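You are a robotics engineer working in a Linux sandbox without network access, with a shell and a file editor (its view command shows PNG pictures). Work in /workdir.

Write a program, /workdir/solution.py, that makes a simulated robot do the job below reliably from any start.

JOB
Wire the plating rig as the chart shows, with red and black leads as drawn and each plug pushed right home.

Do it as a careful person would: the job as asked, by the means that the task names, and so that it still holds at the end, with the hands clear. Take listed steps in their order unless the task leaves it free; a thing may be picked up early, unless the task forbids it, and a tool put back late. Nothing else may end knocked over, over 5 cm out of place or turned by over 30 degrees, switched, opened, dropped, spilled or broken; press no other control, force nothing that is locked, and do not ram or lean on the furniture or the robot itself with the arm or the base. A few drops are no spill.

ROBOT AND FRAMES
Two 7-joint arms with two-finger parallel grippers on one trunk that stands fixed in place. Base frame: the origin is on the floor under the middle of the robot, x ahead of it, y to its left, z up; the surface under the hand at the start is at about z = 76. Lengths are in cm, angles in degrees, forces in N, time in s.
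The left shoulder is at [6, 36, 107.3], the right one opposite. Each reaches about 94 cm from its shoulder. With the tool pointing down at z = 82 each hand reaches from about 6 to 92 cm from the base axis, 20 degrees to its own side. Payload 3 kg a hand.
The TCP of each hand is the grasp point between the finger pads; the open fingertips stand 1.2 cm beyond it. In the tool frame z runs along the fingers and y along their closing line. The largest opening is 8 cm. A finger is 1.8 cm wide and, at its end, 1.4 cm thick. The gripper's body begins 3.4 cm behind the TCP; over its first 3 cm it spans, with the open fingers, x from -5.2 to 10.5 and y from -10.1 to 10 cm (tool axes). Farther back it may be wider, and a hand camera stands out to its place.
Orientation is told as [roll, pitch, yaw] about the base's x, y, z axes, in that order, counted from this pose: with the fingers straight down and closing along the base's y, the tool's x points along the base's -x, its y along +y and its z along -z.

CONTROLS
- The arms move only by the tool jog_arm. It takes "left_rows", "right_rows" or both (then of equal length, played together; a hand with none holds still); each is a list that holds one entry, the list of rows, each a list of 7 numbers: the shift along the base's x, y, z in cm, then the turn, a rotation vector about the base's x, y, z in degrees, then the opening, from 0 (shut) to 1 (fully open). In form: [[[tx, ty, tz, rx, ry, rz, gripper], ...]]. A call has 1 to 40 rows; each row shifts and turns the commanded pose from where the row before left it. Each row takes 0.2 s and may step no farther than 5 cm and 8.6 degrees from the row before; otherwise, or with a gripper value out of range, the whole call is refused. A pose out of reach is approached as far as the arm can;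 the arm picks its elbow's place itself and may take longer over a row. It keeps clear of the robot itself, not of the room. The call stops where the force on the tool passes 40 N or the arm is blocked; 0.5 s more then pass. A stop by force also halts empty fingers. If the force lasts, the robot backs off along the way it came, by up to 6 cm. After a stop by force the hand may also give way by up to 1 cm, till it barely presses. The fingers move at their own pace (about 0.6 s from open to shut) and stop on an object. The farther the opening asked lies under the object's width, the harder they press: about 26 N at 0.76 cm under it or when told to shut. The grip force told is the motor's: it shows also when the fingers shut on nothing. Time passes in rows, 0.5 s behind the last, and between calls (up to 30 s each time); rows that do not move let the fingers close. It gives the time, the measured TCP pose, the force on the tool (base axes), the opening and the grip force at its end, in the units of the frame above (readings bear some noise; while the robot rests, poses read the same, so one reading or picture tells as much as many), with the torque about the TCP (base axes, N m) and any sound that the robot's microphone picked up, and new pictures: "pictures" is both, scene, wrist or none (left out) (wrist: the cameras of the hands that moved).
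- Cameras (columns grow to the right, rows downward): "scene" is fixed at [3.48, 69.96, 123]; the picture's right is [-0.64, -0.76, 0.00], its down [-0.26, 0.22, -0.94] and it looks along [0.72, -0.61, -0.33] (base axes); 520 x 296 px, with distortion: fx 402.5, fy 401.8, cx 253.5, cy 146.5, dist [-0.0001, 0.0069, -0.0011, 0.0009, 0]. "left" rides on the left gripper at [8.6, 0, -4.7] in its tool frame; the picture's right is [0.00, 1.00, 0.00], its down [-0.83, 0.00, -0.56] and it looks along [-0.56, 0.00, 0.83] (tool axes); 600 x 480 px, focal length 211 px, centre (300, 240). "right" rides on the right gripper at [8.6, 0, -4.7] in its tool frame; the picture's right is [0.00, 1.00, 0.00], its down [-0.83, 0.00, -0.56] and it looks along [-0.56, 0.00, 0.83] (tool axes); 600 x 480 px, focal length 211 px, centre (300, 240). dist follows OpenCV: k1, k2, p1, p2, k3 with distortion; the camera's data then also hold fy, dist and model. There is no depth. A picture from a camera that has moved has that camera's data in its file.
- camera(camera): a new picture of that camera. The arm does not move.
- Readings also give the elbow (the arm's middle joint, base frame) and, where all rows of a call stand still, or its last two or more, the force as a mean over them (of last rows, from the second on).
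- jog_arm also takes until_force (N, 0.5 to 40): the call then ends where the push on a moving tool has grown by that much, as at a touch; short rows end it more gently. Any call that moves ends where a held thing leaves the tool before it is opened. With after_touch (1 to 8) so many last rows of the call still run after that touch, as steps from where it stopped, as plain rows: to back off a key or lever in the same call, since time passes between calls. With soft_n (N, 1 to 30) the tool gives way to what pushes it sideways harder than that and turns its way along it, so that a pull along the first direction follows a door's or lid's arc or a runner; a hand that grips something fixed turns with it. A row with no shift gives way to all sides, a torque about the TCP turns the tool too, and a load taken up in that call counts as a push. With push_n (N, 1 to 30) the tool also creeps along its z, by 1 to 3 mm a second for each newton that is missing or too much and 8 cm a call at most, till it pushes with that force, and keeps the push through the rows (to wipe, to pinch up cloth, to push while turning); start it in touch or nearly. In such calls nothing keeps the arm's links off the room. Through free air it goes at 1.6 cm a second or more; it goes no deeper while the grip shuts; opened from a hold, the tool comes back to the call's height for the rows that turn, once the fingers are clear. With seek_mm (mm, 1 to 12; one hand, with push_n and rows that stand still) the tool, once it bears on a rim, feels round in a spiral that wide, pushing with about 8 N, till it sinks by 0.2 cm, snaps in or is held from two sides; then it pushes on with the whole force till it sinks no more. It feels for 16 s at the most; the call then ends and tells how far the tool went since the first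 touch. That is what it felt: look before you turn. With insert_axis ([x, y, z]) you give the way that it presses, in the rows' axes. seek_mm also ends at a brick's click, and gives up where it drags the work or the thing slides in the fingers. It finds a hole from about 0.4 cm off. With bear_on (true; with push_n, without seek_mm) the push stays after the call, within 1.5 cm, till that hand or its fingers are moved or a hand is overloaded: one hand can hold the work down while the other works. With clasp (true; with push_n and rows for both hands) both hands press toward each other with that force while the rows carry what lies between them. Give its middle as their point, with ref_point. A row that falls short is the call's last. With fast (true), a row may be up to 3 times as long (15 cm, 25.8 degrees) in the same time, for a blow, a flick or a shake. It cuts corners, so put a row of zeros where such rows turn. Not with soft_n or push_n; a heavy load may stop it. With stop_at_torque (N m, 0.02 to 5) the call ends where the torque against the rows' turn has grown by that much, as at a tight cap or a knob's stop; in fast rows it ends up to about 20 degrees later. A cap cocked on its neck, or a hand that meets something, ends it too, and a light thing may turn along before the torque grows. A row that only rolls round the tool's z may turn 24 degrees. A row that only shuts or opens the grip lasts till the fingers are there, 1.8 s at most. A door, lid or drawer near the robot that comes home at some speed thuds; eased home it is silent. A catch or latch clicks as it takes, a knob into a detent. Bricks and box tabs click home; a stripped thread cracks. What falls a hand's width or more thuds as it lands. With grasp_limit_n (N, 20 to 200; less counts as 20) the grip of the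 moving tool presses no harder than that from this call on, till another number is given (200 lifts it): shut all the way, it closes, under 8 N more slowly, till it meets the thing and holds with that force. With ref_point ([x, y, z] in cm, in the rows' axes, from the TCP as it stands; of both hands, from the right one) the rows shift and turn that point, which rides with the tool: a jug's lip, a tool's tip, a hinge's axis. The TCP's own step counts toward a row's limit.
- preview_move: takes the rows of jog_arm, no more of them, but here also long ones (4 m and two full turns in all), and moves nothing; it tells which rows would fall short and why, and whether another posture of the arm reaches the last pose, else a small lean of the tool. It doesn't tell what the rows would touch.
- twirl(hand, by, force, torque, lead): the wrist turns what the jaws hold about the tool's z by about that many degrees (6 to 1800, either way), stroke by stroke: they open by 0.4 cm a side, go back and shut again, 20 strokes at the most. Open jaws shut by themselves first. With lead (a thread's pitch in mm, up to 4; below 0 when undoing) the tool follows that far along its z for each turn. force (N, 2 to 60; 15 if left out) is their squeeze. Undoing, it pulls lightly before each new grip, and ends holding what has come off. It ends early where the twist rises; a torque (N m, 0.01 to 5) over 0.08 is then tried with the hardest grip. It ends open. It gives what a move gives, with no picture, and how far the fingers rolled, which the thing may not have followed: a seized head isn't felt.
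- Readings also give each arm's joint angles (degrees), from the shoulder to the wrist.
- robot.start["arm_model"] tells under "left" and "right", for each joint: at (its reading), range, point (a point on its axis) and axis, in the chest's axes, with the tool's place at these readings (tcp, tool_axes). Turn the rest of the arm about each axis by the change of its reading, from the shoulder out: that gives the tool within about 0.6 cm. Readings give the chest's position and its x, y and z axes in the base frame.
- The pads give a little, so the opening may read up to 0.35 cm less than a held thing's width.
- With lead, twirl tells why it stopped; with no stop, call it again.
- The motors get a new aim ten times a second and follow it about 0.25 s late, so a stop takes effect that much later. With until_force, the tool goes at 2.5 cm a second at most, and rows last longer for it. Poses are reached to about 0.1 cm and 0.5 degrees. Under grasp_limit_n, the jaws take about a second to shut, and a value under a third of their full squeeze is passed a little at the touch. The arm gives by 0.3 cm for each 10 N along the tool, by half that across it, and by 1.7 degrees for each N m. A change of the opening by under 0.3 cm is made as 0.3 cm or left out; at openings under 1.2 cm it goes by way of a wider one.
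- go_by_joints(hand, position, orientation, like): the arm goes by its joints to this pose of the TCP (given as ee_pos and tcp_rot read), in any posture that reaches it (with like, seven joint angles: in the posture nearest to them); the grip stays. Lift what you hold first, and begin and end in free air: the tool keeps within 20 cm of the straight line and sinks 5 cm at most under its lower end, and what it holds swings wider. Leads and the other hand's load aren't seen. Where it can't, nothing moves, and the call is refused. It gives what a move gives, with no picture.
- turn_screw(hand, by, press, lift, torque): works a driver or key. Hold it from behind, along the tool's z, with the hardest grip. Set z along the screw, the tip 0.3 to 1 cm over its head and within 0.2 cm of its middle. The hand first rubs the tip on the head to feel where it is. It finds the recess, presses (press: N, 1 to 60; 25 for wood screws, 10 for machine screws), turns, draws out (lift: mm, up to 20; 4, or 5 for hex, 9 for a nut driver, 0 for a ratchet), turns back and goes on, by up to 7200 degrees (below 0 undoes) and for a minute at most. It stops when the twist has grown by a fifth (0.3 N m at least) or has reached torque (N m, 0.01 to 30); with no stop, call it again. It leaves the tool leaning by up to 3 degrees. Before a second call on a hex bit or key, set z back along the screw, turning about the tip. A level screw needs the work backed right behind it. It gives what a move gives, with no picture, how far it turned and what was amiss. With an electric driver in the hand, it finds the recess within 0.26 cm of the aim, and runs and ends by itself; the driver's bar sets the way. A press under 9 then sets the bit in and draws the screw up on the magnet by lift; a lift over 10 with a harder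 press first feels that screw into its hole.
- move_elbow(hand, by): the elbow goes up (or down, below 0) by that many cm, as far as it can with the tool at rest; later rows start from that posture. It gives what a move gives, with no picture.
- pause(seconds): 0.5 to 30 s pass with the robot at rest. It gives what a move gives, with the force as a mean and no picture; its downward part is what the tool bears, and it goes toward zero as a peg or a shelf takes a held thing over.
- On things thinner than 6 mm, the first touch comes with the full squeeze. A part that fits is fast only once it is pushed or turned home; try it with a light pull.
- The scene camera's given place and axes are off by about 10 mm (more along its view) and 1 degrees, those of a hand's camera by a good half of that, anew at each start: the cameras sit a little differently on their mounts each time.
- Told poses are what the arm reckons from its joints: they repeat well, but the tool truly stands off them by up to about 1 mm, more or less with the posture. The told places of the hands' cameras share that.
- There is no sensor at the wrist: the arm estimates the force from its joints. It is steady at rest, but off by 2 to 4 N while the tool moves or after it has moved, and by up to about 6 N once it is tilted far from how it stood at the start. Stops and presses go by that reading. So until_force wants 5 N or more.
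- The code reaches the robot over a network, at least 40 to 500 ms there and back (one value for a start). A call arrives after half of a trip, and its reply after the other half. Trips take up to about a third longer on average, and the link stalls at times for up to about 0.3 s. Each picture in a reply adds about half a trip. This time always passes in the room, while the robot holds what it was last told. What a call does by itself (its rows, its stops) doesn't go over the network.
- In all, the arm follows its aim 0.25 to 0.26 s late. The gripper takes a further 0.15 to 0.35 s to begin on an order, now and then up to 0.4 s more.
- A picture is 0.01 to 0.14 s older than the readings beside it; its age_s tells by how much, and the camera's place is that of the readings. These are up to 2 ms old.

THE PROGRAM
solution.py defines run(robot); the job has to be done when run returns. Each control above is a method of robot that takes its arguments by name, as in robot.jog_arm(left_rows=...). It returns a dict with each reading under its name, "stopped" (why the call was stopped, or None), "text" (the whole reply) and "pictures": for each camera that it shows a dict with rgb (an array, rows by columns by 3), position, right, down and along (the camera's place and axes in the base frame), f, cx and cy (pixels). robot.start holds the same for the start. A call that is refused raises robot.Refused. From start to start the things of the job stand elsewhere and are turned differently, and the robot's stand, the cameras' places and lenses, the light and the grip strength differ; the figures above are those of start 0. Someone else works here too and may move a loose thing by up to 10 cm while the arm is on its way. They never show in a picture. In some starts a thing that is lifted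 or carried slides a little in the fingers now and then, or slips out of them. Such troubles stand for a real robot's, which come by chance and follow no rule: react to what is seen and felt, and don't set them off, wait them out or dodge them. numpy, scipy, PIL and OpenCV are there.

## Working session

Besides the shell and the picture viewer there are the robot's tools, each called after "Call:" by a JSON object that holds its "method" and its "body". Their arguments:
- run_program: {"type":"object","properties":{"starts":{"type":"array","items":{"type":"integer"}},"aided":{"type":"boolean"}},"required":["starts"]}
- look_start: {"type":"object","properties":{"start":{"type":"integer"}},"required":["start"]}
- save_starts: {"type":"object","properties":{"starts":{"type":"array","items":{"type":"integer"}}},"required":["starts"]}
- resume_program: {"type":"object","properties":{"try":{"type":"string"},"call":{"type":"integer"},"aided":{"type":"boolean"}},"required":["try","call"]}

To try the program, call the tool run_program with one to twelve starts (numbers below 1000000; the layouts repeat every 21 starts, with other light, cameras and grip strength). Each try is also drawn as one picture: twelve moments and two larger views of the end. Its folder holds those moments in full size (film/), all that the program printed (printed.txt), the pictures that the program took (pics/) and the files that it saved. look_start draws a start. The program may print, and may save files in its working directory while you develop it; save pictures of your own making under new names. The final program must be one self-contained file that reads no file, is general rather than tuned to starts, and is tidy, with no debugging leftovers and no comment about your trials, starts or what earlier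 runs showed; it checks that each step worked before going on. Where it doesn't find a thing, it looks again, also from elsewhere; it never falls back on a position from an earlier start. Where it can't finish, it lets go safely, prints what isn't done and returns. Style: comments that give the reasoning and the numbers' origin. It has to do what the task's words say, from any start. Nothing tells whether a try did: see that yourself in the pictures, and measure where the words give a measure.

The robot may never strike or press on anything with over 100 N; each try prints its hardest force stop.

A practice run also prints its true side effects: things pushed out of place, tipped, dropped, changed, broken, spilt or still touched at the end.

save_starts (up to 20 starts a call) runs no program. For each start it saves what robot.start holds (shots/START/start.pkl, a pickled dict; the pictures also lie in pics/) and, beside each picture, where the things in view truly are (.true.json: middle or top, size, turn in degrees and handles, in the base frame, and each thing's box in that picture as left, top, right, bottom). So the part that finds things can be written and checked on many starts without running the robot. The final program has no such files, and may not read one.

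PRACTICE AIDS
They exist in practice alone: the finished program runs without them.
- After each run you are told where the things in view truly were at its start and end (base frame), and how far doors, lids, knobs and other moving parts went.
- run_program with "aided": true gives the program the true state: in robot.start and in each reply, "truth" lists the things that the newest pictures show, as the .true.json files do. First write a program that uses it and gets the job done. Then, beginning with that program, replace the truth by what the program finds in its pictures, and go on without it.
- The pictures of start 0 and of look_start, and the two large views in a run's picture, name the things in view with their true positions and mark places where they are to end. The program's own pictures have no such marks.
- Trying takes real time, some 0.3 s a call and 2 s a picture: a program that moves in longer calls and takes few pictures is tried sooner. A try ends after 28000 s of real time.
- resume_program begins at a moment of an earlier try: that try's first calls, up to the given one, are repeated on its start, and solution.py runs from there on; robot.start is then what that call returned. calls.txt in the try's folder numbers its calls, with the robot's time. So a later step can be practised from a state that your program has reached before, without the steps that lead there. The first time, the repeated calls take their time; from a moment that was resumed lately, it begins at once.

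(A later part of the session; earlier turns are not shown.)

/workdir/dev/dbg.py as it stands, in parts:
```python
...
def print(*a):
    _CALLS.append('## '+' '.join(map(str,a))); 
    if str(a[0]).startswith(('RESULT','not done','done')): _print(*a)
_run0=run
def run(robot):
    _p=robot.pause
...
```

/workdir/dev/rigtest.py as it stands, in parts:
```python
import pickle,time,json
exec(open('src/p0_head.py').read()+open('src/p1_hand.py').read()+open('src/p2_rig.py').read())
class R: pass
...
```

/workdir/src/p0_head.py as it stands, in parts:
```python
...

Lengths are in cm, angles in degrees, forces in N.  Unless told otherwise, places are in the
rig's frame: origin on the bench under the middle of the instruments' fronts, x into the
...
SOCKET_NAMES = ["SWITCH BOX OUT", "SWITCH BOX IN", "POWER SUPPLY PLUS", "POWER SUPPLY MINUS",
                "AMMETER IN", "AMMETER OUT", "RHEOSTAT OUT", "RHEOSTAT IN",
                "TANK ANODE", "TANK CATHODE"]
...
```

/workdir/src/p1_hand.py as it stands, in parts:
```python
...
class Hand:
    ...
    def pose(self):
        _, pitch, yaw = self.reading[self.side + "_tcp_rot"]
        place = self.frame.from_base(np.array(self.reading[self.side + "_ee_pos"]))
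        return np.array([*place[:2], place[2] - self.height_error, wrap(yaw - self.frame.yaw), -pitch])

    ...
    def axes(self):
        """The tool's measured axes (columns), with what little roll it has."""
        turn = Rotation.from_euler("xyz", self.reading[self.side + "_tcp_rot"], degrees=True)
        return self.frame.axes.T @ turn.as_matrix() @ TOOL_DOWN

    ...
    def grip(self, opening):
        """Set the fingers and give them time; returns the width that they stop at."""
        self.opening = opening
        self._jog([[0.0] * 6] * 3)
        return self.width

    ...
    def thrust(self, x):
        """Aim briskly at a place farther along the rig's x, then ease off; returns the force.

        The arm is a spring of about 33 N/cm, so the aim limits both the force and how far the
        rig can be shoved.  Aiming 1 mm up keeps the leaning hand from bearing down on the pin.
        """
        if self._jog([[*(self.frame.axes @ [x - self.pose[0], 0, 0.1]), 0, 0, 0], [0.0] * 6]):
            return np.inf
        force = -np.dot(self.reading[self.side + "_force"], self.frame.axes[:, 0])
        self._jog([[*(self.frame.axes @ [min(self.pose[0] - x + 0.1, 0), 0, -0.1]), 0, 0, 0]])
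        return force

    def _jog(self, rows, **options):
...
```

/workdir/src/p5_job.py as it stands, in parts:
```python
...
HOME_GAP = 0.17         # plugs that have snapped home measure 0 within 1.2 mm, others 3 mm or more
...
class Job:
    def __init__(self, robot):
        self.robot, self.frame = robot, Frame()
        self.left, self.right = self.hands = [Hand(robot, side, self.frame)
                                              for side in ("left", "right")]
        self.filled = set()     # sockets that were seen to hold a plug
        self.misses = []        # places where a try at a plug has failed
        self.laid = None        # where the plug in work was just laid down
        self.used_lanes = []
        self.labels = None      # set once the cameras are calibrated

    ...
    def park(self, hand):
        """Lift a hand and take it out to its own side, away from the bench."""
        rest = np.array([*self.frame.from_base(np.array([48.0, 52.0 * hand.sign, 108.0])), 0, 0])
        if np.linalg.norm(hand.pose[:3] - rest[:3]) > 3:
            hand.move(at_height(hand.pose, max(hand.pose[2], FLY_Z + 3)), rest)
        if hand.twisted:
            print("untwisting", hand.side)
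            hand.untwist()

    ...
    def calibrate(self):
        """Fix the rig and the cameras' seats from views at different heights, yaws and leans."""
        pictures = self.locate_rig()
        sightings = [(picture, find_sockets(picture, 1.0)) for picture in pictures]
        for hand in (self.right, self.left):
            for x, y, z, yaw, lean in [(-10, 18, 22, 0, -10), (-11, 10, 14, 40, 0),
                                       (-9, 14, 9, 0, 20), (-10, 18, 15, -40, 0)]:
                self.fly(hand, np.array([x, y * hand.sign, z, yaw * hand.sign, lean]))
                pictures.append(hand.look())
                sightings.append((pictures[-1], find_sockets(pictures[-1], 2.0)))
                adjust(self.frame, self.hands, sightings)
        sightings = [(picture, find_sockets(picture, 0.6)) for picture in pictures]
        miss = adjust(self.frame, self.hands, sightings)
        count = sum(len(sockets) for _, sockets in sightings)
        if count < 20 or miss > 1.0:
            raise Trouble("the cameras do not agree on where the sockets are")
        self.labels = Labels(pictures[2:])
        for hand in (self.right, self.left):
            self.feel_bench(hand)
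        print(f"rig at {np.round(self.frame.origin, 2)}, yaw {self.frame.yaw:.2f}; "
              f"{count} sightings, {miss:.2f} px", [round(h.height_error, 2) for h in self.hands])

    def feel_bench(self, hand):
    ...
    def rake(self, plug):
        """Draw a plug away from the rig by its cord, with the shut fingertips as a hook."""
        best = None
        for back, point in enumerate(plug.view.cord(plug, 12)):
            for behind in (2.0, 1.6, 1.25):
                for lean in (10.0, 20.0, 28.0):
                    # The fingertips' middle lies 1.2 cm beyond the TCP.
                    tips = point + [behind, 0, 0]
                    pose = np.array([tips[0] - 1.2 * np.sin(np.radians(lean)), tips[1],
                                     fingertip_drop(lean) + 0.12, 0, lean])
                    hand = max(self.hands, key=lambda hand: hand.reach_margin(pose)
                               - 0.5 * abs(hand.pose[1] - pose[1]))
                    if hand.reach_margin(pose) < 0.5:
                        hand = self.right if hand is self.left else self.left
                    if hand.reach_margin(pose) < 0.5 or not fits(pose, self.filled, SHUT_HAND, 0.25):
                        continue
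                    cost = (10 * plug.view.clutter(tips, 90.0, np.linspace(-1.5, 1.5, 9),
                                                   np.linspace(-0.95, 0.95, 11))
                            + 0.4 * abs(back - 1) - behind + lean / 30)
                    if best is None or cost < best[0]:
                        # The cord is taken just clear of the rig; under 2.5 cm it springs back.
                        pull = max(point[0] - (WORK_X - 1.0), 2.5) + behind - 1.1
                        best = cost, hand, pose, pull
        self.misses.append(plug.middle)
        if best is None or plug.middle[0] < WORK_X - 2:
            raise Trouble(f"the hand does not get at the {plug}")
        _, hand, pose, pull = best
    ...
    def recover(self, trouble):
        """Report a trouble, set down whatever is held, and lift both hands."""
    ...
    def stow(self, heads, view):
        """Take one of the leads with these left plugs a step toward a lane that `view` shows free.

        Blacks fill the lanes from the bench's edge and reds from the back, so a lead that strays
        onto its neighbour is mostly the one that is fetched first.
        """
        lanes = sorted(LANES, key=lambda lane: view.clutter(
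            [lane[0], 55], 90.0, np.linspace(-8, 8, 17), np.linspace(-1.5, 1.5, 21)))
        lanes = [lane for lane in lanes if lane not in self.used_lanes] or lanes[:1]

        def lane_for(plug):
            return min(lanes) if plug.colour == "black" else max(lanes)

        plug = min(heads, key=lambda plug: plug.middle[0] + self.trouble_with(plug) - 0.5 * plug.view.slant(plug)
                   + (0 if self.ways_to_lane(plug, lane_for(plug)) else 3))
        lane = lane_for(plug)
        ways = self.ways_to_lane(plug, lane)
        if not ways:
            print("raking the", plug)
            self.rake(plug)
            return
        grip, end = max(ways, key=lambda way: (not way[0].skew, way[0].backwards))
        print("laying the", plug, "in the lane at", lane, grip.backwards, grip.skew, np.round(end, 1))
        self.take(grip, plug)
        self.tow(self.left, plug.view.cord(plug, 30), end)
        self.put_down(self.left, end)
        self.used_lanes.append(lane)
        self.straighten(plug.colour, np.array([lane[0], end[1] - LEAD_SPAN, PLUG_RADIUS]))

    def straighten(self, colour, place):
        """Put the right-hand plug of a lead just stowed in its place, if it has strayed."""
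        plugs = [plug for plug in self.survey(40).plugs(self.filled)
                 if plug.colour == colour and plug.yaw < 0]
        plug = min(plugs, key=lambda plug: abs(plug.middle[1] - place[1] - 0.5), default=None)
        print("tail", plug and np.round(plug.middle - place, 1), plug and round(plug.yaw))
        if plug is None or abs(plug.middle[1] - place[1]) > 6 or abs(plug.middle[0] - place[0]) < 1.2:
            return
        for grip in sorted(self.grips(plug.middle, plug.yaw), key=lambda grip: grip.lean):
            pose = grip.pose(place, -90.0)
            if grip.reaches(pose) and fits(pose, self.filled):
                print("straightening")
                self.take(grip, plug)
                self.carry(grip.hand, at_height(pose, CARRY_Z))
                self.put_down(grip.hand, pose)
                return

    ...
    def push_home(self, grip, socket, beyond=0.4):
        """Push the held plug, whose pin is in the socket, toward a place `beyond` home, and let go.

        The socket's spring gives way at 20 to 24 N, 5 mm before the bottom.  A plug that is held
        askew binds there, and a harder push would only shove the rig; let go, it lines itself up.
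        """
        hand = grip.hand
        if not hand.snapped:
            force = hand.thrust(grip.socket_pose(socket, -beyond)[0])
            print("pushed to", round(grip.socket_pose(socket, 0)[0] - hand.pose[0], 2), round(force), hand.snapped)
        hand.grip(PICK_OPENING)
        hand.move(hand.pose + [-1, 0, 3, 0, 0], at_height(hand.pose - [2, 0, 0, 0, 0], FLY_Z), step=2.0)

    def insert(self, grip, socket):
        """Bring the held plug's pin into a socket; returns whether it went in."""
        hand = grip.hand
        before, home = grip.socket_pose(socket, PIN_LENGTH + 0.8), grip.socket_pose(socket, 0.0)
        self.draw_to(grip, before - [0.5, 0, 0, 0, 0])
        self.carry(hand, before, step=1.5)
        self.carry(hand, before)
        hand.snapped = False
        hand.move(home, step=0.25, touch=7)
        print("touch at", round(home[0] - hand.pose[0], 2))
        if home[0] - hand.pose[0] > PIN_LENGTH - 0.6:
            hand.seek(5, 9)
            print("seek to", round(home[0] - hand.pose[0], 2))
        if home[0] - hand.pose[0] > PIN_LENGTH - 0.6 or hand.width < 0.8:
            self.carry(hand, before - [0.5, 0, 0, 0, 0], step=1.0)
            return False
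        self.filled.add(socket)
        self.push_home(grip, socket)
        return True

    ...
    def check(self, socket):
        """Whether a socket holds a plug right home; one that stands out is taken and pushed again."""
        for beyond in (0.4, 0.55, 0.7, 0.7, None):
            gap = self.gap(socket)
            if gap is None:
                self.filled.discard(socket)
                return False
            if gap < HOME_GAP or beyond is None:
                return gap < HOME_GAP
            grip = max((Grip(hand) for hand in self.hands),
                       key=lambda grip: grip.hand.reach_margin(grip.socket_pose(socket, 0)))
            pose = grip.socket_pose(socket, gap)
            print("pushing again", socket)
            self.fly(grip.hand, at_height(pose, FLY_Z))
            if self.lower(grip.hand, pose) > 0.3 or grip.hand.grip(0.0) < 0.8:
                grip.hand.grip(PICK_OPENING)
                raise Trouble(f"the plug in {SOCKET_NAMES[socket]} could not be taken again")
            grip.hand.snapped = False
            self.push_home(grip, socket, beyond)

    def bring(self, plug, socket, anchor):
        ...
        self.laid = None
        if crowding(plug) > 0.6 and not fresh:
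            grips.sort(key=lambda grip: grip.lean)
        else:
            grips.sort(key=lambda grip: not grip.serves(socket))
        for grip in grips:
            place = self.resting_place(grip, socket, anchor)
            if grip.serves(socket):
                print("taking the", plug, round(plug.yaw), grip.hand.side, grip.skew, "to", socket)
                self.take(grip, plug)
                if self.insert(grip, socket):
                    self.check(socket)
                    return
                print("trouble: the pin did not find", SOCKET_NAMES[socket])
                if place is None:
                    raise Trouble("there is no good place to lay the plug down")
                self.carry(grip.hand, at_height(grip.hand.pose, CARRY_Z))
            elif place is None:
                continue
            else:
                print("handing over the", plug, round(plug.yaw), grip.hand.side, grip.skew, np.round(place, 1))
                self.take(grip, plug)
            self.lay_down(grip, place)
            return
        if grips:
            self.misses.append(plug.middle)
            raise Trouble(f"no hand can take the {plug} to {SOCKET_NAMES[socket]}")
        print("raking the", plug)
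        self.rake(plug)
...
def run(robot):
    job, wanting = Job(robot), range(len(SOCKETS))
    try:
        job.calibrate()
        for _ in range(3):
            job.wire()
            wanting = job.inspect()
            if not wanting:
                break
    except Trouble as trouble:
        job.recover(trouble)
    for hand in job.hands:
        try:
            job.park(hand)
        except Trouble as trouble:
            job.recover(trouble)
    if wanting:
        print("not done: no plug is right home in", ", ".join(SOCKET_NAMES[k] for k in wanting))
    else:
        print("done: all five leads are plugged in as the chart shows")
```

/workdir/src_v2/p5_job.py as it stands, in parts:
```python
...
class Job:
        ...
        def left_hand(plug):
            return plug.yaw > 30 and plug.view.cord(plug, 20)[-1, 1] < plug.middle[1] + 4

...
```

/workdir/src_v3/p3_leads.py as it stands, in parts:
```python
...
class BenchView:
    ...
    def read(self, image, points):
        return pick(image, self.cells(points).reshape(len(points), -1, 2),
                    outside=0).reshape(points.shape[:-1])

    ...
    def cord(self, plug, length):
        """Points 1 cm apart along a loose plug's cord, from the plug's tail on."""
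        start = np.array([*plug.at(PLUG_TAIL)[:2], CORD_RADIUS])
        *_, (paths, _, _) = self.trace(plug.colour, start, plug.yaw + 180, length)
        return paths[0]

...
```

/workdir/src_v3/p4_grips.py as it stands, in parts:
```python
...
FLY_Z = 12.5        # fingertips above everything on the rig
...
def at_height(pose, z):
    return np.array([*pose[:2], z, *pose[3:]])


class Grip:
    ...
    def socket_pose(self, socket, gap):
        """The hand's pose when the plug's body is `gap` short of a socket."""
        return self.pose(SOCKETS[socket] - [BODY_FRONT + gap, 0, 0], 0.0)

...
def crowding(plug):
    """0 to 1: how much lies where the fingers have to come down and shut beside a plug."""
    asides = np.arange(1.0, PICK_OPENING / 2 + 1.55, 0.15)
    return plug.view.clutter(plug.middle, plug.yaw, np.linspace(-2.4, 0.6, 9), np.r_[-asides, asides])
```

View /workdir/dev/a.png

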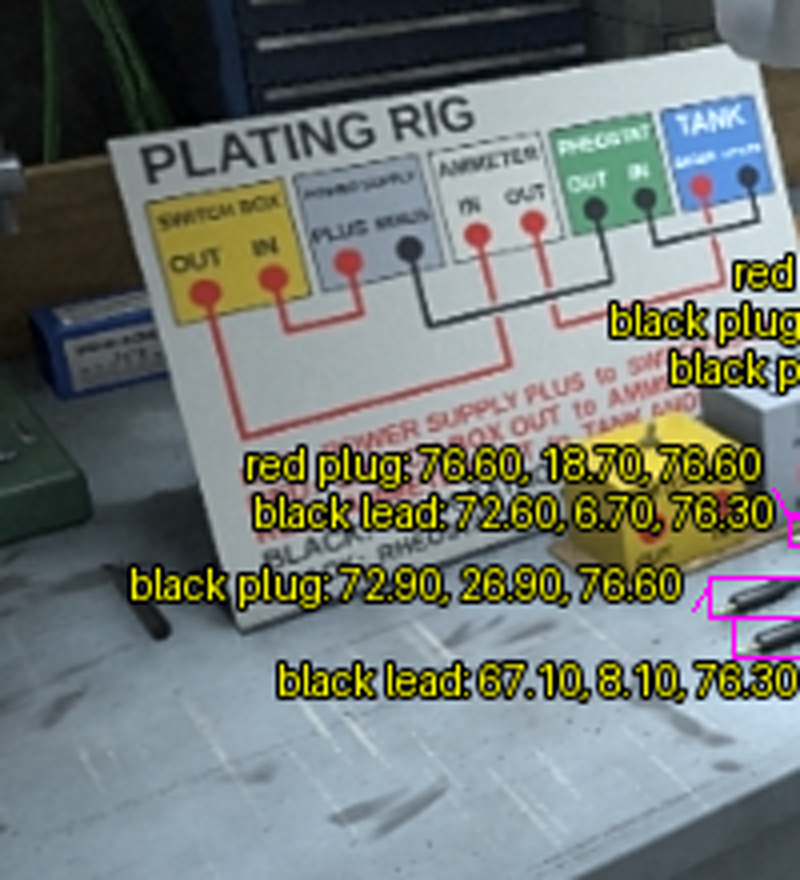

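```bash
cd /workdir && rm -rf src_v3 && cp -r src src_v3 && python3 - <<'E'
import re
p='src/p5_job.py'; s=open(p).read()
def rep(a,b):
    global s
    assert s.count(a)==1,(s.count(a),a)
    s=s.replace(a,b)
# drop debugging prints
for key in ('untwisting','raking the','laying the','"tail"','straightening','heads:','ends:','pushed to','touch at','seek to','"gap"','pushing again','taking the','handing over'):
    s,n=re.subn(r'(?m)^ *print\("?'+re.escape(key.strip('"'))+r'.*\n','',s); assert n,key
rep('''        print(f"rig at {np.round(self.frame.origin, 2)}, yaw {self.frame.yaw:.2f}; "
              f"{count} sightings, {miss:.2f} px", [round(h.height_error, 2) for h in self.hands])
''','')
rep('''            force = hand.thrust(grip.socket_pose(socket, -beyond)[0])
''','''            hand.thrust(grip.socket_pose(socket, -beyond)[0])
''')
rep('''at_height(hand.pose - [2, 0, 0, 0, 0], FLY_Z), step=2.0)
''','''at_height(hand.pose - [2, 0, 0, 0, 0], FLY_Z), step=2.0)
        if hand.snapped:
            self.snapped.add(socket)
''')
rep('''        self.misses = []        #''','''        self.snapped = set()    # those of them in which it was heard to snap home
        self.misses = []        #''')
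rep('''        self.used_lanes = []
''','''        self.used_lanes = []    # lanes that hold a lead
''')
rep('''        for beyond in (0.4, 0.55, 0.7, 0.7, None):
            gap = self.gap(socket)
            if gap is None:
                self.filled.discard(socket)
                return False
            if gap < HOME_GAP or beyond is None:
                return gap < HOME_GAP
''','''        for pushes, beyond in enumerate((0.4, 0.55, 0.7, 0.7, None)):
            gap = self.gap(socket)
            if gap is None:
                self.filled.discard(socket)
                self.snapped.discard(socket)
                return False
            # A plug that looks home but was not heard to snap gets one more push, to be sure.
            if gap < HOME_GAP and (pushes or socket in self.snapped):
                return True
            if beyond is None:
                return False
''')
rep('''        for back, point in enumerate(plug.view.cord(plug, 12)):
            for behind in (2.0, 1.6, 1.25):
''','''        for back, point in enumerate(plug.view.cord(plug, 24)):
            # The last of these sets the fingertips on top of the cord, for want of room behind it.
            for behind, drawback in ((2.0, 0.0), (1.6, 0.4), (1.25, 0.75), (0.3, 15.0)):
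''')
rep('''+ 0.4 * abs(back - 1) - behind + lean / 30)''','''+ 0.4 * abs(back - 1) + drawback + lean / 30)''')
rep('''        job.calibrate()
        for _ in range(3):
''','''        try:
            job.calibrate()
        except Trouble as trouble:
            job.recover(trouble)
            job.calibrate()
        for _ in range(3):
''')
rep('''                if self.insert(grip, socket):
                    self.check(socket)
                    return
''','''                if self.insert(grip, socket):
                    if self.check(socket):
                        print(f"a {plug.colour} plug is home in {SOCKET_NAMES[socket]}")
                    return
''')
open(p,'w').write(s)

p='src/p1_hand.py'; s=open(p).read()
rep('''then ease off; returns the force.''','''then ease off.''')
rep('''        if self._jog([[*(self.frame.axes @ [x - self.pose[0], 0, 0.1]), 0, 0, 0], [0.0] * 6]):
            return np.inf
        force = -np.dot(self.reading[self.side + "_force"], self.frame.axes[:, 0])
        self._jog([[*(self.frame.axes @ [min(self.pose[0] - x + 0.1, 0), 0, -0.1]), 0, 0, 0]])
        return force
''','''        stopped = self._jog([[*(self.frame.axes @ [x - self.pose[0], 0, 0.1]), 0, 0, 0], [0.0] * 6])
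        if not stopped:
            self._jog([[*(self.frame.axes @ [min(self.pose[0] - x + 0.1, 0), 0, -0.1]), 0, 0, 0]])
''')
open(p,'w').write(s)

p='src/p0_head.py'; s=open(p).read()
a=s.index('Plan\n'); b=s.index('Lengths are in cm')
s=s[:a]+'''Plan
  1. Find the rig, and use its ten sockets as a target to calibrate both hand cameras.  From
     then on, follow the rig by its lettering: it stands loose and slides under a firm push.
  2. Clear the strip in front of the rig, where the leads lie side by side or across each other:
     all but one are towed into lanes on the free bench to the left.  The hand is 20 cm wide,
     so leads close to the rig are first raked away from it.
  3. Make the connections from right to left, fetching one lead at a time.  In this order no
     finished loop of cord comes to lie on a plug that is still to be picked up.
  4. Listen for each plug's snap and look at it after letting go; at the end look at all ten again.

Every step begins with a new look at the bench, so a lead that was moved or has slipped out of
the fingers is simply taken from where it now lies.

'''+s[b:]
open(p,'w').write(s)

p='dev/dbg.py'; s=open(p).read()
s=s.replace("_run0=run\n",'''def _pl(p): return f"{p.colour[0]}({p.middle[0]:.1f},{p.middle[1]:.1f}) {p.yaw:.0f} s{p.score:.2f} c{crowding(p):.2f}"
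def _wrap(cls,name,msg,after=None):
    f=getattr(cls,name)
    def g(self,*a,**k):
        if msg: print(msg(self,*a,**k))
        r=f(self,*a,**k)
        if after: print(after(self,r,*a))
        return r
    setattr(cls,name,g)
_wrap(Job,'rake',lambda s,p:'raking the '+_pl(p))
_wrap(Job,'take',lambda s,g,p:'taking %s %s lean %d back %d skew %d'%(_pl(p),g.hand.side,g.lean,g.backwards,g.skew))
_wrap(Job,'tow',lambda s,h,c,e:'towing to %s'%np.round(e,1))
_wrap(Job,'lay_down',lambda s,g,p:'handing over at %s'%np.round(p,1))
_wrap(Job,'insert',lambda s,g,k:'inserting in %d'%k)
_wrap(Job,'push_home',lambda s,g,k,b=None:('pushing again %d'%k if b else 'pushing %d'%k)+' from %.2f'%(g.socket_pose(k,0)[0]-g.hand.pose[0]))
_wrap(Job,'loose_plugs',None,lambda s,r,v:'plugs: '+', '.join(_pl(p)+' L'*int(left_hand(p)) for p in r))
_wrap(Job,'far_end',None,lambda s,r,k,a:'far end of %d: %s'%(k,_pl(r)))
_wrap(Hand,'untwist',lambda s:'untwisting '+s.side)
_gap0=gap_at
def gap_at(p,k):
    g=_gap0(p,k); print('gap',k,g and round(g,2)); return g
_run0=run
''')
open(p,'w').write(s)
E
grep -n 'print' src/*.py; dev/mk.sh dev/dbg.py
```

```text
src/p5_job.py:284:        print("trouble:", trouble)
src/p5_job.py:296:                print("trouble:", further)
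src/p5_job.py:302:                    print("trouble:", further)
src/p5_job.py:533:                        print(f"a {plug.colour} plug is home in {SOCKET_NAMES[socket]}")
src/p5_job.py:535:                print("trouble: the pin did not find", SOCKET_NAMES[socket])
src/p5_job.py:602:        print("not done: no plug is right home in", ", ".join(SOCKET_NAMES[k] for k in wanting))
src/p5_job.py:604:        print("done: all five leads are plugged in as the chart shows")
```

Call:
{"method": "run_program", "body": {"starts": [210,211,215,220,221,222,224,225,228,230]}}

```text
start 210: the program ran to its end; ended at 966 s after 509 calls; force stops 0; side effects: none; picture: runs/028_start210/film.png
truly, at the start (base frame, cm): red lead middle [62.9, -3.1, 76.3]; red plug middle [63.1, 17.1, 76.6], turned 179.0 degrees; red plug middle [62.8, -23.3, 76.6], turned 0.0 degrees; black lead middle [67.1, 8.1, 76.3]; black plug middle [68.5, 28.3, 76.6], turned 168.0 degrees; black plug middle [65.8, -12.1, 76.6], turned 4.0 degrees; red lead middle [67.9, -2.6, 76.3]; red plug middle [68.8, 17.5, 76.6], turned 177.0 degrees; red plug middle [67.3, -22.8, 76.6], turned -2.0 degrees; black lead middle [72.6, 6.7, 76.3]; black plug middle [72.9, 26.9, 76.6], turned -2.0 degrees; black plug middle [72.3, -13.4, 76.6], turned 178.0 degrees; red lead middle [71.9, -0.9, 76.6]; red plug middle [76.6, 18.7, 76.6], turned 165.0 degrees; red plug middle [70.5, -20.9, 76.6], turned 3.0 degrees; plating rig middle [82.8, 3.0, 81.1], turned -90.0 degrees
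truly, at the end (base frame, cm): red lead middle [67.6, -7.5, 78.1]; red plug middle [77.8, 1.9, 79.8], turned -89.0 degrees; red plug middle [77.7, -16.5, 79.8], turned 95.0 degrees; black lead middle [67.7, 5.0, 78.1]; black plug middle [77.8, 13.7, 79.8], turned 90.0 degrees; black plug middle [77.8, -3.7, 79.8], turned 89.0 degrees; red lead middle [68.7, 17.9, 78.1]; red plug middle [77.8, 6.5, 79.8], turned 90.0 degrees; black lead middle [67.1, -14.8, 77.9]; black plug middle [77.7, -8.3, 79.8], turned -89.0 degrees; black plug middle [77.7, -21.1, 79.8], turned -98.0 degrees; red lead middle [66.9, 21.5, 77.9]; red plug middle [77.8, 18.3, 79.8], turned 94.0 degrees
truly, parts that move: caliper jaw slides from 0 (shut) to 130 (open) mm: -0 at the start, -0 to -0 on the way, -0 at the end; right wing nut turns from 0 (shut) to 1440 (open) degrees: -0 at the start, -0 to -0 on the way, -0 at the end
done: all five leads are plugged in as the chart shows
troubles 1 rakes 5 relays 2 snaps 10 thuds 0 untwist 2 repush 2

start 211: the program ran to its end; ended at 821 s after 425 calls; force stops 0; side effects: none; picture: runs/028_start211/film.png
truly, at the start (base frame, cm): red lead middle [62.0, -1.3, 76.3]; red plug middle [62.1, 18.9, 76.6], turned 179.0 degrees; red plug middle [61.9, -21.5, 76.6], turned 0.0 degrees; black lead middle [64.1, 16.6, 76.3]; black plug middle [63.0, 36.8, 76.6], turned 180.0 degrees; black plug middle [65.2, -3.6, 76.6], turned 6.0 degrees; red lead middle [67.2, 2.5, 76.3]; red plug middle [67.5, 22.6, 76.6], turned 179.0 degrees; red plug middle [67.2, -17.8, 76.6], turned 0.0 degrees; black lead middle [75.6, 13.3, 76.3]; black plug middle [75.4, 33.5, 76.6], turned 177.0 degrees; black plug middle [75.7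, -6.9, 76.6], turned 4.0 degrees; red lead middle [74.2, -0.9, 76.3]; red plug middle [73.7, 19.3, 76.6], turned -179.0 degrees; red plug middle [74.9, -21.0, 76.6], turned 2.0 degrees; plating rig middle [82.8, 3.0, 81.1], turned -90.0 degrees
truly, at the end (base frame, cm): red lead middle [66.9, 21.4, 78.0]; red plug middle [77.8, 25.2, 79.8], turned -86.0 degrees; red plug middle [77.8, 18.3, 79.8], turned 94.0 degrees; black lead middle [67.6, 4.8, 77.9]; black plug middle [77.8, 13.7, 79.8], turned -89.0 degrees; black plug middle [77.8, -3.7, 79.8], turned -109.0 degrees; red lead middle [68.6, 17.9, 78.0]; red plug middle [77.8, 29.8, 79.8], turned -89.0 degrees; red plug middle [77.8, 6.5, 79.8], turned -94.0 degrees; black lead middle [67.8, -12.6, 78.1]; black plug middle [77.9, -8.3, 79.8], turned -90.0 degrees; black plug middle [77.9, -21.1, 79.8], turned -90.0 degrees; red lead middle [67.9, -8.3, 77.9]; red plug middle [77.8, 1.9, 79.8], turned -89.0 degrees; red plug middle [77.9, -16.5, 79.8], turned -92.0 degrees
truly, parts that move: caliper jaw slides from 0 (shut) to 130 (open) mm: -0 at the start, -0 to -0 on the way, -0 at the end
done: all five leads are plugged in as the chart shows
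troubles 0 rakes 4 relays 2 snaps 10 thuds 0 untwist 2 repush 1

start 215: the program ran to its end; ended at 900 s after 461 calls; force stops 0; side effects: none; picture: runs/028_start215/film.png
truly, at the start (base frame, cm): red lead middle [64.7, -15.8, 76.3]; red plug middle [64.2, 4.4, 76.6], turned -179.0 degrees; red plug middle [65.3, -35.9, 76.6], turned 2.0 degrees; black lead middle [66.4, 0.1, 76.3]; black plug middle [66.6, 20.3, 76.6], turned 176.0 degrees; black plug middle [66.2, -20.1, 76.6], turned 2.0 degrees; red lead middle [68.2, -7.8, 76.3]; red plug middle [68.4, 12.4, 76.6], turned 179.0 degrees; red plug middle [68.2, -28.0, 76.6], turned 0.0 degrees; black lead middle [73.2, -0.4, 76.3]; black plug middle [74.5, 19.8, 76.6], turned -3.0 degrees; black plug middle [71.9, -20.5, 76.6], turned 176.0 degrees; red lead middle [73.3, -15.0, 76.3]; red plug middle [74.5, 5.2, 76.6], turned 175.0 degrees; red plug middle [72.3, -35.2, 76.6], turned -2.0 degrees; plating rig middle [82.8, -7.0, 81.1], turned -90.0 degrees
truly, at the end (base frame, cm): red lead middle [66.9, 11.2, 77.9]; red plug middle [77.8, 15.2, 79.8], turned -87.0 degrees; red plug middle [77.8, 8.3, 79.8], turned -98.0 degrees; black lead middle [67.6, -5.1, 77.8]; black plug middle [77.8, 3.7, 79.8], turned -88.0 degrees; black plug middle [77.8, -13.7, 79.8], turned 101.0 degrees; red lead middle [68.7, 8.1, 78.1]; red plug middle [77.7, 19.8, 79.8], turned 91.0 degrees; red plug middle [77.8, -3.5, 79.8], turned 89.0 degrees; black lead middle [67.1, -25.1, 78.1]; black plug middle [77.8, -18.3, 79.8], turned -90.0 degrees; black plug middle [77.8, -31.1, 79.8], turned -90.0 degrees; red lead middle [67.8, -17.4, 77.8]; red plug middle [77.8, -8.1, 79.8],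 turned -88.0 degrees; red plug middle [77.8, -26.5, 79.8], turned -108.0 degrees
truly, parts that move: caliper jaw slides from 0 (shut) to 130 (open) mm: -0 at the start, -0 to -0 on the way, -0 at the end; left wing nut turns from 0 (shut) to 1440 (open) degrees: -0 at the start, -0 to -0 on the way, -0 at the end; right wing nut turns from 0 (shut) to 1440 (open) degrees: -0 at the start, -0 to -0 on the way, -0 at the end
done: all five leads are plugged in as the chart shows
troubles 0 rakes 4 relays 3 snaps 10 thuds 0 untwist 2 repush 1

start 220: the program ran to its end; ended at 1018 s after 528 calls; force stops 0; side effects: pl black3 a on the floor; pl black3 b on the floor; picture: runs/028_start220/film.png
truly, at the start (base frame, cm): red lead middle [68.8, -9.6, 76.4]; red plug middle [62.8, 9.6, 76.6], turned -164.0 degrees; red plug middle [70.5, -29.4, 76.6], turned -7.0 degrees; black lead middle [65.0, 12.4, 76.5]; black plug middle [66.3, 32.6, 76.6], turned 180.0 degrees; black plug middle [62.3, -7.6, 76.6], turned -14.0 degrees; red lead middle [67.8, 3.7, 76.3]; red plug middle [68.0, 23.8, 76.6], turned 178.0 degrees; red plug middle [64.3, -16.0, 76.6], turned -19.0 degrees; black lead middle [75.4, 6.6, 76.3]; black plug middle [74.3, 26.8, 76.6], turned -174.0 degrees; black plug middle [76.7, -13.5, 76.6], turned 6.0 degrees; red lead middle [72.2, -2.0, 76.4]; red plug middle [62.8, 15.2, 76.7], turned -131.0 degrees; red plug middle [75.9, -21.6, 76.6], turned 5.0 degrees; wiring chart middle [94.2, 29.5, 89.6], turned -90.0 degrees
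truly, at the end (base frame, cm): red lead middle [71.3, 62.2, 76.3]; red plug middle [71.1, 42.0, 76.7], turned 40.0 degrees; black lead middle [53.4, -28.1, 0.3]; black plug middle [43.4, -10.7, 0.7], turned -144.0 degrees; red lead middle [67.6, -7.2, 78.5]; red plug middle [77.7, 1.9, 79.8], turned -95.0 degrees; red plug middle [77.7, -16.5, 79.8], turned -90.0 degrees; black lead middle [67.0, -14.8, 77.9]; black plug middle [77.7, -8.3, 79.8], turned -89.0 degrees; black plug middle [77.6, -21.1, 79.8], turned -111.0 degrees; red lead middle [74.6, 57.7, 76.3]; red plug middle [75.2, 37.5, 76.7], turned 179.0 degrees
truly, parts that move: caliper jaw slides from 0 (shut) to 130 (open) mm: -0 at the start, -0 to -0 on the way, -0 at the end
not done: no plug is right home in SWITCH BOX OUT, SWITCH BOX IN, POWER SUPPLY PLUS, POWER SUPPLY MINUS, AMMETER IN, RHEOSTAT OUT
troubles 50 rakes 2 relays 2 snaps 4 thuds 1 untwist 1 repush 0

start 221: the program ran to its end; ended at 1038 s after 486 calls; force stops 0; side effects: none; picture: runs/028_start221/film.png
truly, at the start (base frame, cm): red lead middle [61.9, -9.2, 76.3]; red plug middle [61.4, 11.0, 76.6], turned -179.0 degrees; red plug middle [62.6, -29.4, 76.6], turned 2.0 degrees; black lead middle [75.3, 3.0, 76.3]; black plug middle [74.6, 23.2, 76.6], turned 179.0 degrees; black plug middle [75.8, -17.2, 76.6], turned 7.0 degrees; red lead middle [65.0, 0.3, 76.3]; red plug middle [63.0, 20.4, 76.6], turned -175.0 degrees; red plug middle [67.3, -19.8, 76.6], turned 7.0 degrees; black lead middle [70.7, 4.5, 76.3]; black plug middle [70.3, 24.7, 76.6], turned 173.0 degrees; black plug middle [71.1, -15.7, 76.6], turned 10.0 degrees; red lead middle [72.8, -7.1, 76.4]; red plug middle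 [65.2, 11.0, 76.6], turned -141.0 degrees; red plug middle [74.2, -27.0, 76.6], turned -1.0 degrees; wiring chart middle [94.2, 24.5, 89.6], turned -90.0 degrees
truly, at the end (base frame, cm): red lead middle [68.8, 12.8, 77.9]; red plug middle [77.7, 24.7, 79.8], turned -87.0 degrees; red plug middle [78.1, 1.4, 79.8], turned 94.0 degrees; black lead middle [67.8, -19.9, 77.9]; black plug middle [78.4, -13.4, 79.8], turned -89.0 degrees; black plug middle [78.5, -26.2, 79.8], turned -91.0 degrees; red lead middle [67.0, 16.0, 78.0]; red plug middle [77.9, 20.1, 79.8], turned -89.0 degrees; red plug middle [78.0, 13.2, 79.8], turned -89.0 degrees; black lead middle [67.9, -0.5, 77.9]; black plug middle [78.0, 8.6, 79.8], turned -88.0 degrees; black plug middle [78.3, -8.8, 79.8], turned -93.0 degrees; red lead middle [68.2, -12.5, 78.3]; red plug middle [78.2, -3.2, 79.8], turned -89.0 degrees; red plug middle [78.5, -21.6, 79.8], turned -89.0 degrees
truly, parts that move: caliper jaw slides from 0 (shut) to 130 (open) mm: -0 at the start, -0 to -0 on the way, -0 at the end; right wing nut turns from 0 (shut) to 1440 (open) degrees: -0 at the start, -0 to -0 on the way, -0 at the end
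done: all five leads are plugged in as the chart shows
troubles 0 rakes 3 relays 2 snaps 10 thuds 0 untwist 2 repush 3

start 222: the program ran to its end; ended at 905 s after 439 calls; force stops 0; side effects: none; picture: runs/028_start222/film.png
truly, at the start (base frame, cm): red lead middle [62.3, 3.2, 76.3]; red plug middle [61.8, 23.4, 76.6], turned 1.0 degrees; red plug middle [62.2, -17.0, 76.7], turned 177.0 degrees; black lead middle [66.8, 9.4, 76.4]; black plug middle [67.6, 29.6, 76.6], turned -3.0 degrees; black plug middle [65.3, -10.8, 76.6], turned 177.0 degrees; red lead middle [67.6, -1.9, 76.3]; red plug middle [68.7, 18.3, 76.6], turned 177.0 degrees; red plug middle [66.6, -22.1, 76.6], turned -2.0 degrees; black lead middle [69.7, 6.0, 76.5]; black plug middle [70.9, 25.9, 76.6], turned 1.0 degrees; black plug middle [62.2, -12.1, 77.2], turned 146.0 degrees; red lead middle [72.7, -4.4, 76.3]; red plug middle [74.1, 15.7, 76.6], turned 176.0 degrees; red plug middle [71.5, -24.6, 76.6], turned -5.0 degrees; plating rig middle [82.8, 3.0, 81.1], turned -90.0 degrees
truly, at the end (base frame, cm): red lead middle [66.9, 21.5, 78.0]; black lead middle [67.1, -15.0, 78.1]; black plug middle [77.8, -8.3, 79.8], turned -90.0 degrees; black plug middle [77.8, -21.1, 79.8], turned -90.0 degrees; red lead middle [68.5, 17.9, 78.2]; red plug middle [77.8, 6.5, 79.8], turned -91.0 degrees; black lead middle [67.5, 4.7, 77.9]; black plug middle [77.8, 13.7, 79.8], turned -90.0 degrees; black plug middle [77.8, -3.7, 79.8], turned -91.0 degrees; red lead middle [67.7, -7.5, 77.8]; red plug middle [77.8, 1.9, 79.8], turned -89.0 degrees; red plug middle [77.8, -16.5, 79.8], turned 105.0 degrees
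truly, parts that move: caliper jaw slides from 0 (shut) to 130 (open) mm: -0 at the start, -0 to -0 on the way, -0 at the end; left wing nut turns from 0 (shut) to 1440 (open) degrees: -0 at the start, -0 to -0 on the way, -0 at the end; washer on the stud slides from 0 (shut) to 7 (open) mm: 0 at the start, 0 to 0 on the way, 0 at the end; right wing nut turns from 0 (shut) to 1440 (open) degrees: -0 at the start, -0 to -0 on the way, -0 at the end
done: all five leads are plugged in as the chart shows
troubles 0 rakes 4 relays 2 snaps 10 thuds 0 untwist 3 repush 0

start 224: the program ran to its end; ended at 900 s after 440 calls; force stops 0; side effects: none; picture: runs/028_start224/film.png
truly, at the start (base frame, cm): red lead middle [65.3, 1.4, 76.5]; red plug middle [76.6, 16.6, 76.8], turned 130.0 degrees; red plug middle [62.6, -17.9, 76.6], turned -2.0 degrees; black lead middle [64.4, 16.9, 76.3]; black plug middle [62.6, 37.0, 76.6], turned -177.0 degrees; black plug middle [63.9, -3.1, 76.6], turned -12.0 degrees; red lead middle [67.2, -0.5, 76.3]; red plug middle [68.5, 19.7, 76.6], turned 175.0 degrees; red plug middle [65.8, -20.6, 76.6], turned -3.0 degrees; black lead middle [73.5, 11.8, 76.3]; black plug middle [76.2, 31.7, 76.6], turned 178.0 degrees; black plug middle [72.8, -8.1, 76.6], turned 149.0 degrees; red lead middle [74.5, 4.0, 76.3]; red plug middle [74.3, 24.2, 76.7], turned -165.0 degrees; red plug middle [74.6, -16.2, 76.6], turned 1.0 degrees
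truly, at the end (base frame, cm): red lead middle [68.8, 22.7, 78.2]; red plug middle [77.8, 34.6, 79.8], turned -89.0 degrees; red plug middle [78.3, 11.3, 79.8], turned -89.0 degrees; black lead middle [68.1, 9.5, 77.9]; black plug middle [78.2, 18.5, 79.8], turned -88.0 degrees; black plug middle [78.5, 1.1, 79.8], turned -98.0 degrees; red lead middle [67.1, 26.1, 78.0]; red plug middle [77.9, 30.0, 79.8], turned -87.0 degrees; red plug middle [78.1, 23.1, 79.8], turned 103.0 degrees; black lead middle [68.1, -10.1, 77.9]; black plug middle [78.6, -3.5, 79.8], turned -88.0 degrees; black plug middle [78.9, -16.3, 79.8], turned -107.0 degrees; red lead middle [68.5, -2.9, 78.1]; red plug middle [78.4, 6.7, 79.8], turned -86.0 degrees; red plug middle [78.8, -11.7, 79.8], turned 94.0 degrees
truly, parts that move: right wing nut turns from 0 (shut) to 1440 (open) degrees: -0 at the start, -0 to -0 on the way, -0 at the end; caliper jaw slides from 0 (shut) to 130 (open) mm: -0 at the start, -0 to -0 on the way, -0 at the end; left wing nut turns from 0 (shut) to 1440 (open) degrees: -0 at the start, -0 to -0 on the way, -0 at the end
done: all five leads are plugged in as the chart shows
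troubles 0 rakes 4 relays 2 snaps 10 thuds 0 untwist 2 repush 1

start 225: the program ran to its end; ended at 1006 s after 463 calls; force stops 0; side effects: none; picture: runs/028_start225/film.png
truly, at the start (base frame, cm): red lead middle [62.9, -7.0, 76.3]; red plug middle [63.3, 13.2, 76.6], turned 179.0 degrees; red plug middle [62.8, -27.2, 76.6], turned 0.0 degrees; black lead middle [67.9, 8.6, 76.3]; black plug middle [69.7, 28.8, 76.6], turned 175.0 degrees; black plug middle [66.2, -11.5, 76.6], turned -5.0 degrees; red lead middle [68.1, -1.1, 76.4]; red plug middle [67.2, 19.0, 76.6], turned -175.0 degrees; red plug middle [68.7, -21.3, 76.6], turned 1.0 degrees; black lead middle [73.7, 2.2, 76.3]; black plug middle [75.9, 22.3, 76.6], turned 172.0 degrees; black plug middle [72.2, -18.0, 76.6], turned -5.0 degrees; red lead middle [74.9, -10.1, 76.3]; red plug middle [77.5, 9.9, 76.6], turned -6.0 degrees; red plug middle [72.5, -30.2, 76.6], turned 175.0 degrees
truly, at the end (base frame, cm): red lead middle [66.9, 16.0, 77.9]; red plug middle [77.8, 20.2, 79.8], turned -89.0 degrees; red plug middle [77.8, 13.3, 79.8], turned -92.0 degrees; black lead middle [67.6, -0.2, 77.9]; black plug middle [77.8, 8.7, 79.8], turned -89.0 degrees; black plug middle [77.8, -8.7, 79.8], turned -93.0 degrees; red lead middle [68.7, 13.0, 78.0]; red plug middle [77.8, 24.8, 79.8], turned 90.0 degrees; red plug middle [77.8, 1.5, 79.8], turned 90.0 degrees; black lead middle [67.2, -19.6, 77.9]; black plug middle [77.8, -13.3, 79.8], turned 88.0 degrees; black plug middle [77.8, -26.1, 79.8], turned 92.0 degrees; red lead middle [67.8, -12.5, 77.8]; red plug middle [77.8, -3.1, 79.8], turned -88.0 degrees; red plug middle [77.8, -21.5, 79.8], turned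 93.0 degrees
truly, parts that move: caliper jaw slides from 0 (shut) to 130 (open) mm: -0 at the start, -0 to -0 on the way, -0 at the end; right wing nut turns from 0 (shut) to 1440 (open) degrees: -0 at the start, -0 to -0 on the way, -0 at the end
done: all five leads are plugged in as the chart shows
troubles 0 rakes 3 relays 2 snaps 10 thuds 0 untwist 4 repush 3

start 228: the program ran to its end; ended at 874 s after 437 calls; force stops 0; side effects: none; picture: runs/028_start228/film.png
truly, at the start (base frame, cm): red lead middle [61.6, 1.7, 76.3]; red plug middle [61.9, 21.9, 76.6], turned 179.0 degrees; red plug middle [61.4, -18.5, 76.6], turned 0.0 degrees; black lead middle [64.1, 16.1, 76.3]; black plug middle [62.9, 36.2, 76.6], turned -177.0 degrees; black plug middle [65.5, -4.1, 76.6], turned 4.0 degrees; red lead middle [68.6, -1.0, 76.3]; red plug middle [64.8, 18.6, 76.6], turned -162.0 degrees; red plug middle [69.3, -21.2, 76.6], turned 0.0 degrees; black lead middle [70.2, 12.3, 76.3]; black plug middle [69.3, 32.4, 76.6], turned 175.0 degrees; black plug middle [71.0, -7.9, 76.6], turned 15.0 degrees; red lead middle [73.6, 1.2, 76.3]; red plug middle [74.6, 21.4, 76.6], turned 177.0 degrees; red plug middle [72.7, -19.0, 76.6], turned -2.0 degrees; caliper jaw middle [86.1, -29.3, 77.0], slid to -0.0 (shut 0.0, open 13.0)
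truly, at the end (base frame, cm): red lead middle [68.6, 23.0, 78.1]; red plug middle [77.8, 34.8, 79.8], turned -87.0 degrees; red plug middle [77.8, 11.5, 79.8], turned -153.0 degrees; black lead middle [67.6, 9.8, 77.9]; black plug middle [77.8, 18.7, 79.8], turned -89.0 degrees; black plug middle [77.8, 1.3, 79.8], turned -92.0 degrees; red lead middle [66.9, 26.4, 78.0]; red plug middle [77.8, 30.2, 79.8], turned 75.0 degrees; red plug middle [77.8, 23.3, 79.8], turned 91.0 degrees; black lead middle [67.2, -9.5, 78.2]; black plug middle [77.8, -3.3, 79.8], turned 91.0 degrees; black plug middle [77.8, -16.1, 79.8], turned 86.0 degrees; red lead middle [67.7, -2.5, 77.8]; red plug middle [77.8, 6.9, 79.8], turned -89.0 degrees; red plug middle [77.8, -11.5, 79.8], turned -92.0 degrees
truly, parts that move: caliper jaw slides from 0 (shut) to 130 (open) mm: -0 at the start, -0 to -0 on the way, -0 at the end; right wing nut turns from 0 (shut) to 1440 (open) degrees: -0 at the start, -0 to -0 on the way, -0 at the end; left wing nut turns from 0 (shut) to 1440 (open) degrees: -0 at the start, -0 to -0 on the way, -0 at the end
done: all five leads are plugged in as the chart shows
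troubles 0 rakes 3 relays 1 snaps 10 thuds 0 untwist 3 repush 1

start 230: the program ran to its end; ended at 1003 s after 477 calls; force stops 0; side effects: none; picture: runs/028_start230/film.png
truly, at the start (base frame, cm): red lead middle [62.3, -12.0, 76.3]; red plug middle [62.9, 8.2, 76.6], turned 178.0 degrees; red plug middle [61.9, -32.2, 76.6], turned -1.0 degrees; black lead middle [65.7, -5.2, 76.3]; black plug middle [66.0, 15.0, 76.6], turned 175.0 degrees; black plug middle [65.4, -25.4, 76.6], turned 3.0 degrees; red lead middle [75.1, -0.7, 76.4]; red plug middle [75.1, 19.5, 76.6], turned -180.0 degrees; red plug middle [76.7, -20.8, 76.6], turned 7.0 degrees; black lead middle [71.7, -4.0, 76.3]; black plug middle [71.7, 16.2, 76.6], turned 176.0 degrees; black plug middle [71.7, -24.2, 76.6], turned 4.0 degrees; red lead middle [75.4, -9.8, 76.3]; red plug middle [76.3, 10.0, 76.6], turned -171.0 degrees; red plug middle [74.8, -29.6, 76.6], turned 12.0 degrees; wiring chart middle [94.2, 19.5, 89.6], turned -90.0 degrees
truly, at the end (base frame, cm): red lead middle [66.9, 10.9, 78.0]; red plug middle [77.8, 15.1, 79.8], turned -89.0 degrees; red plug middle [77.9, 8.3, 79.8], turned -90.0 degrees; black lead middle [67.8, -5.2, 77.9]; black plug middle [77.9, 3.7, 79.8], turned -89.0 degrees; black plug middle [78.0, -13.7, 79.8], turned -106.0 degrees; red lead middle [68.8, 8.0, 78.2]; red plug middle [77.8, 19.8, 79.8], turned 91.0 degrees; red plug middle [78.0, -3.5, 79.8], turned 90.0 degrees; black lead middle [67.4, -25.0, 77.9]; black plug middle [78.1, -18.3, 79.8], turned -89.0 degrees; black plug middle [78.1, -31.1, 79.8], turned -100.0 degrees; red lead middle [68.0, -17.5, 77.8]; red plug middle [78.0, -8.1,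 79.8], turned -88.0 degrees; red plug middle [78.1, -26.5, 79.8], turned 92.0 degrees
truly, parts that move: caliper jaw slides from 0 (shut) to 130 (open) mm: -0 at the start, -0 to -0 on the way, -0 at the end
done: all five leads are plugged in as the chart shows
troubles 0 rakes 3 relays 3 snaps 10 thuds 0 untwist 2 repush 2
```

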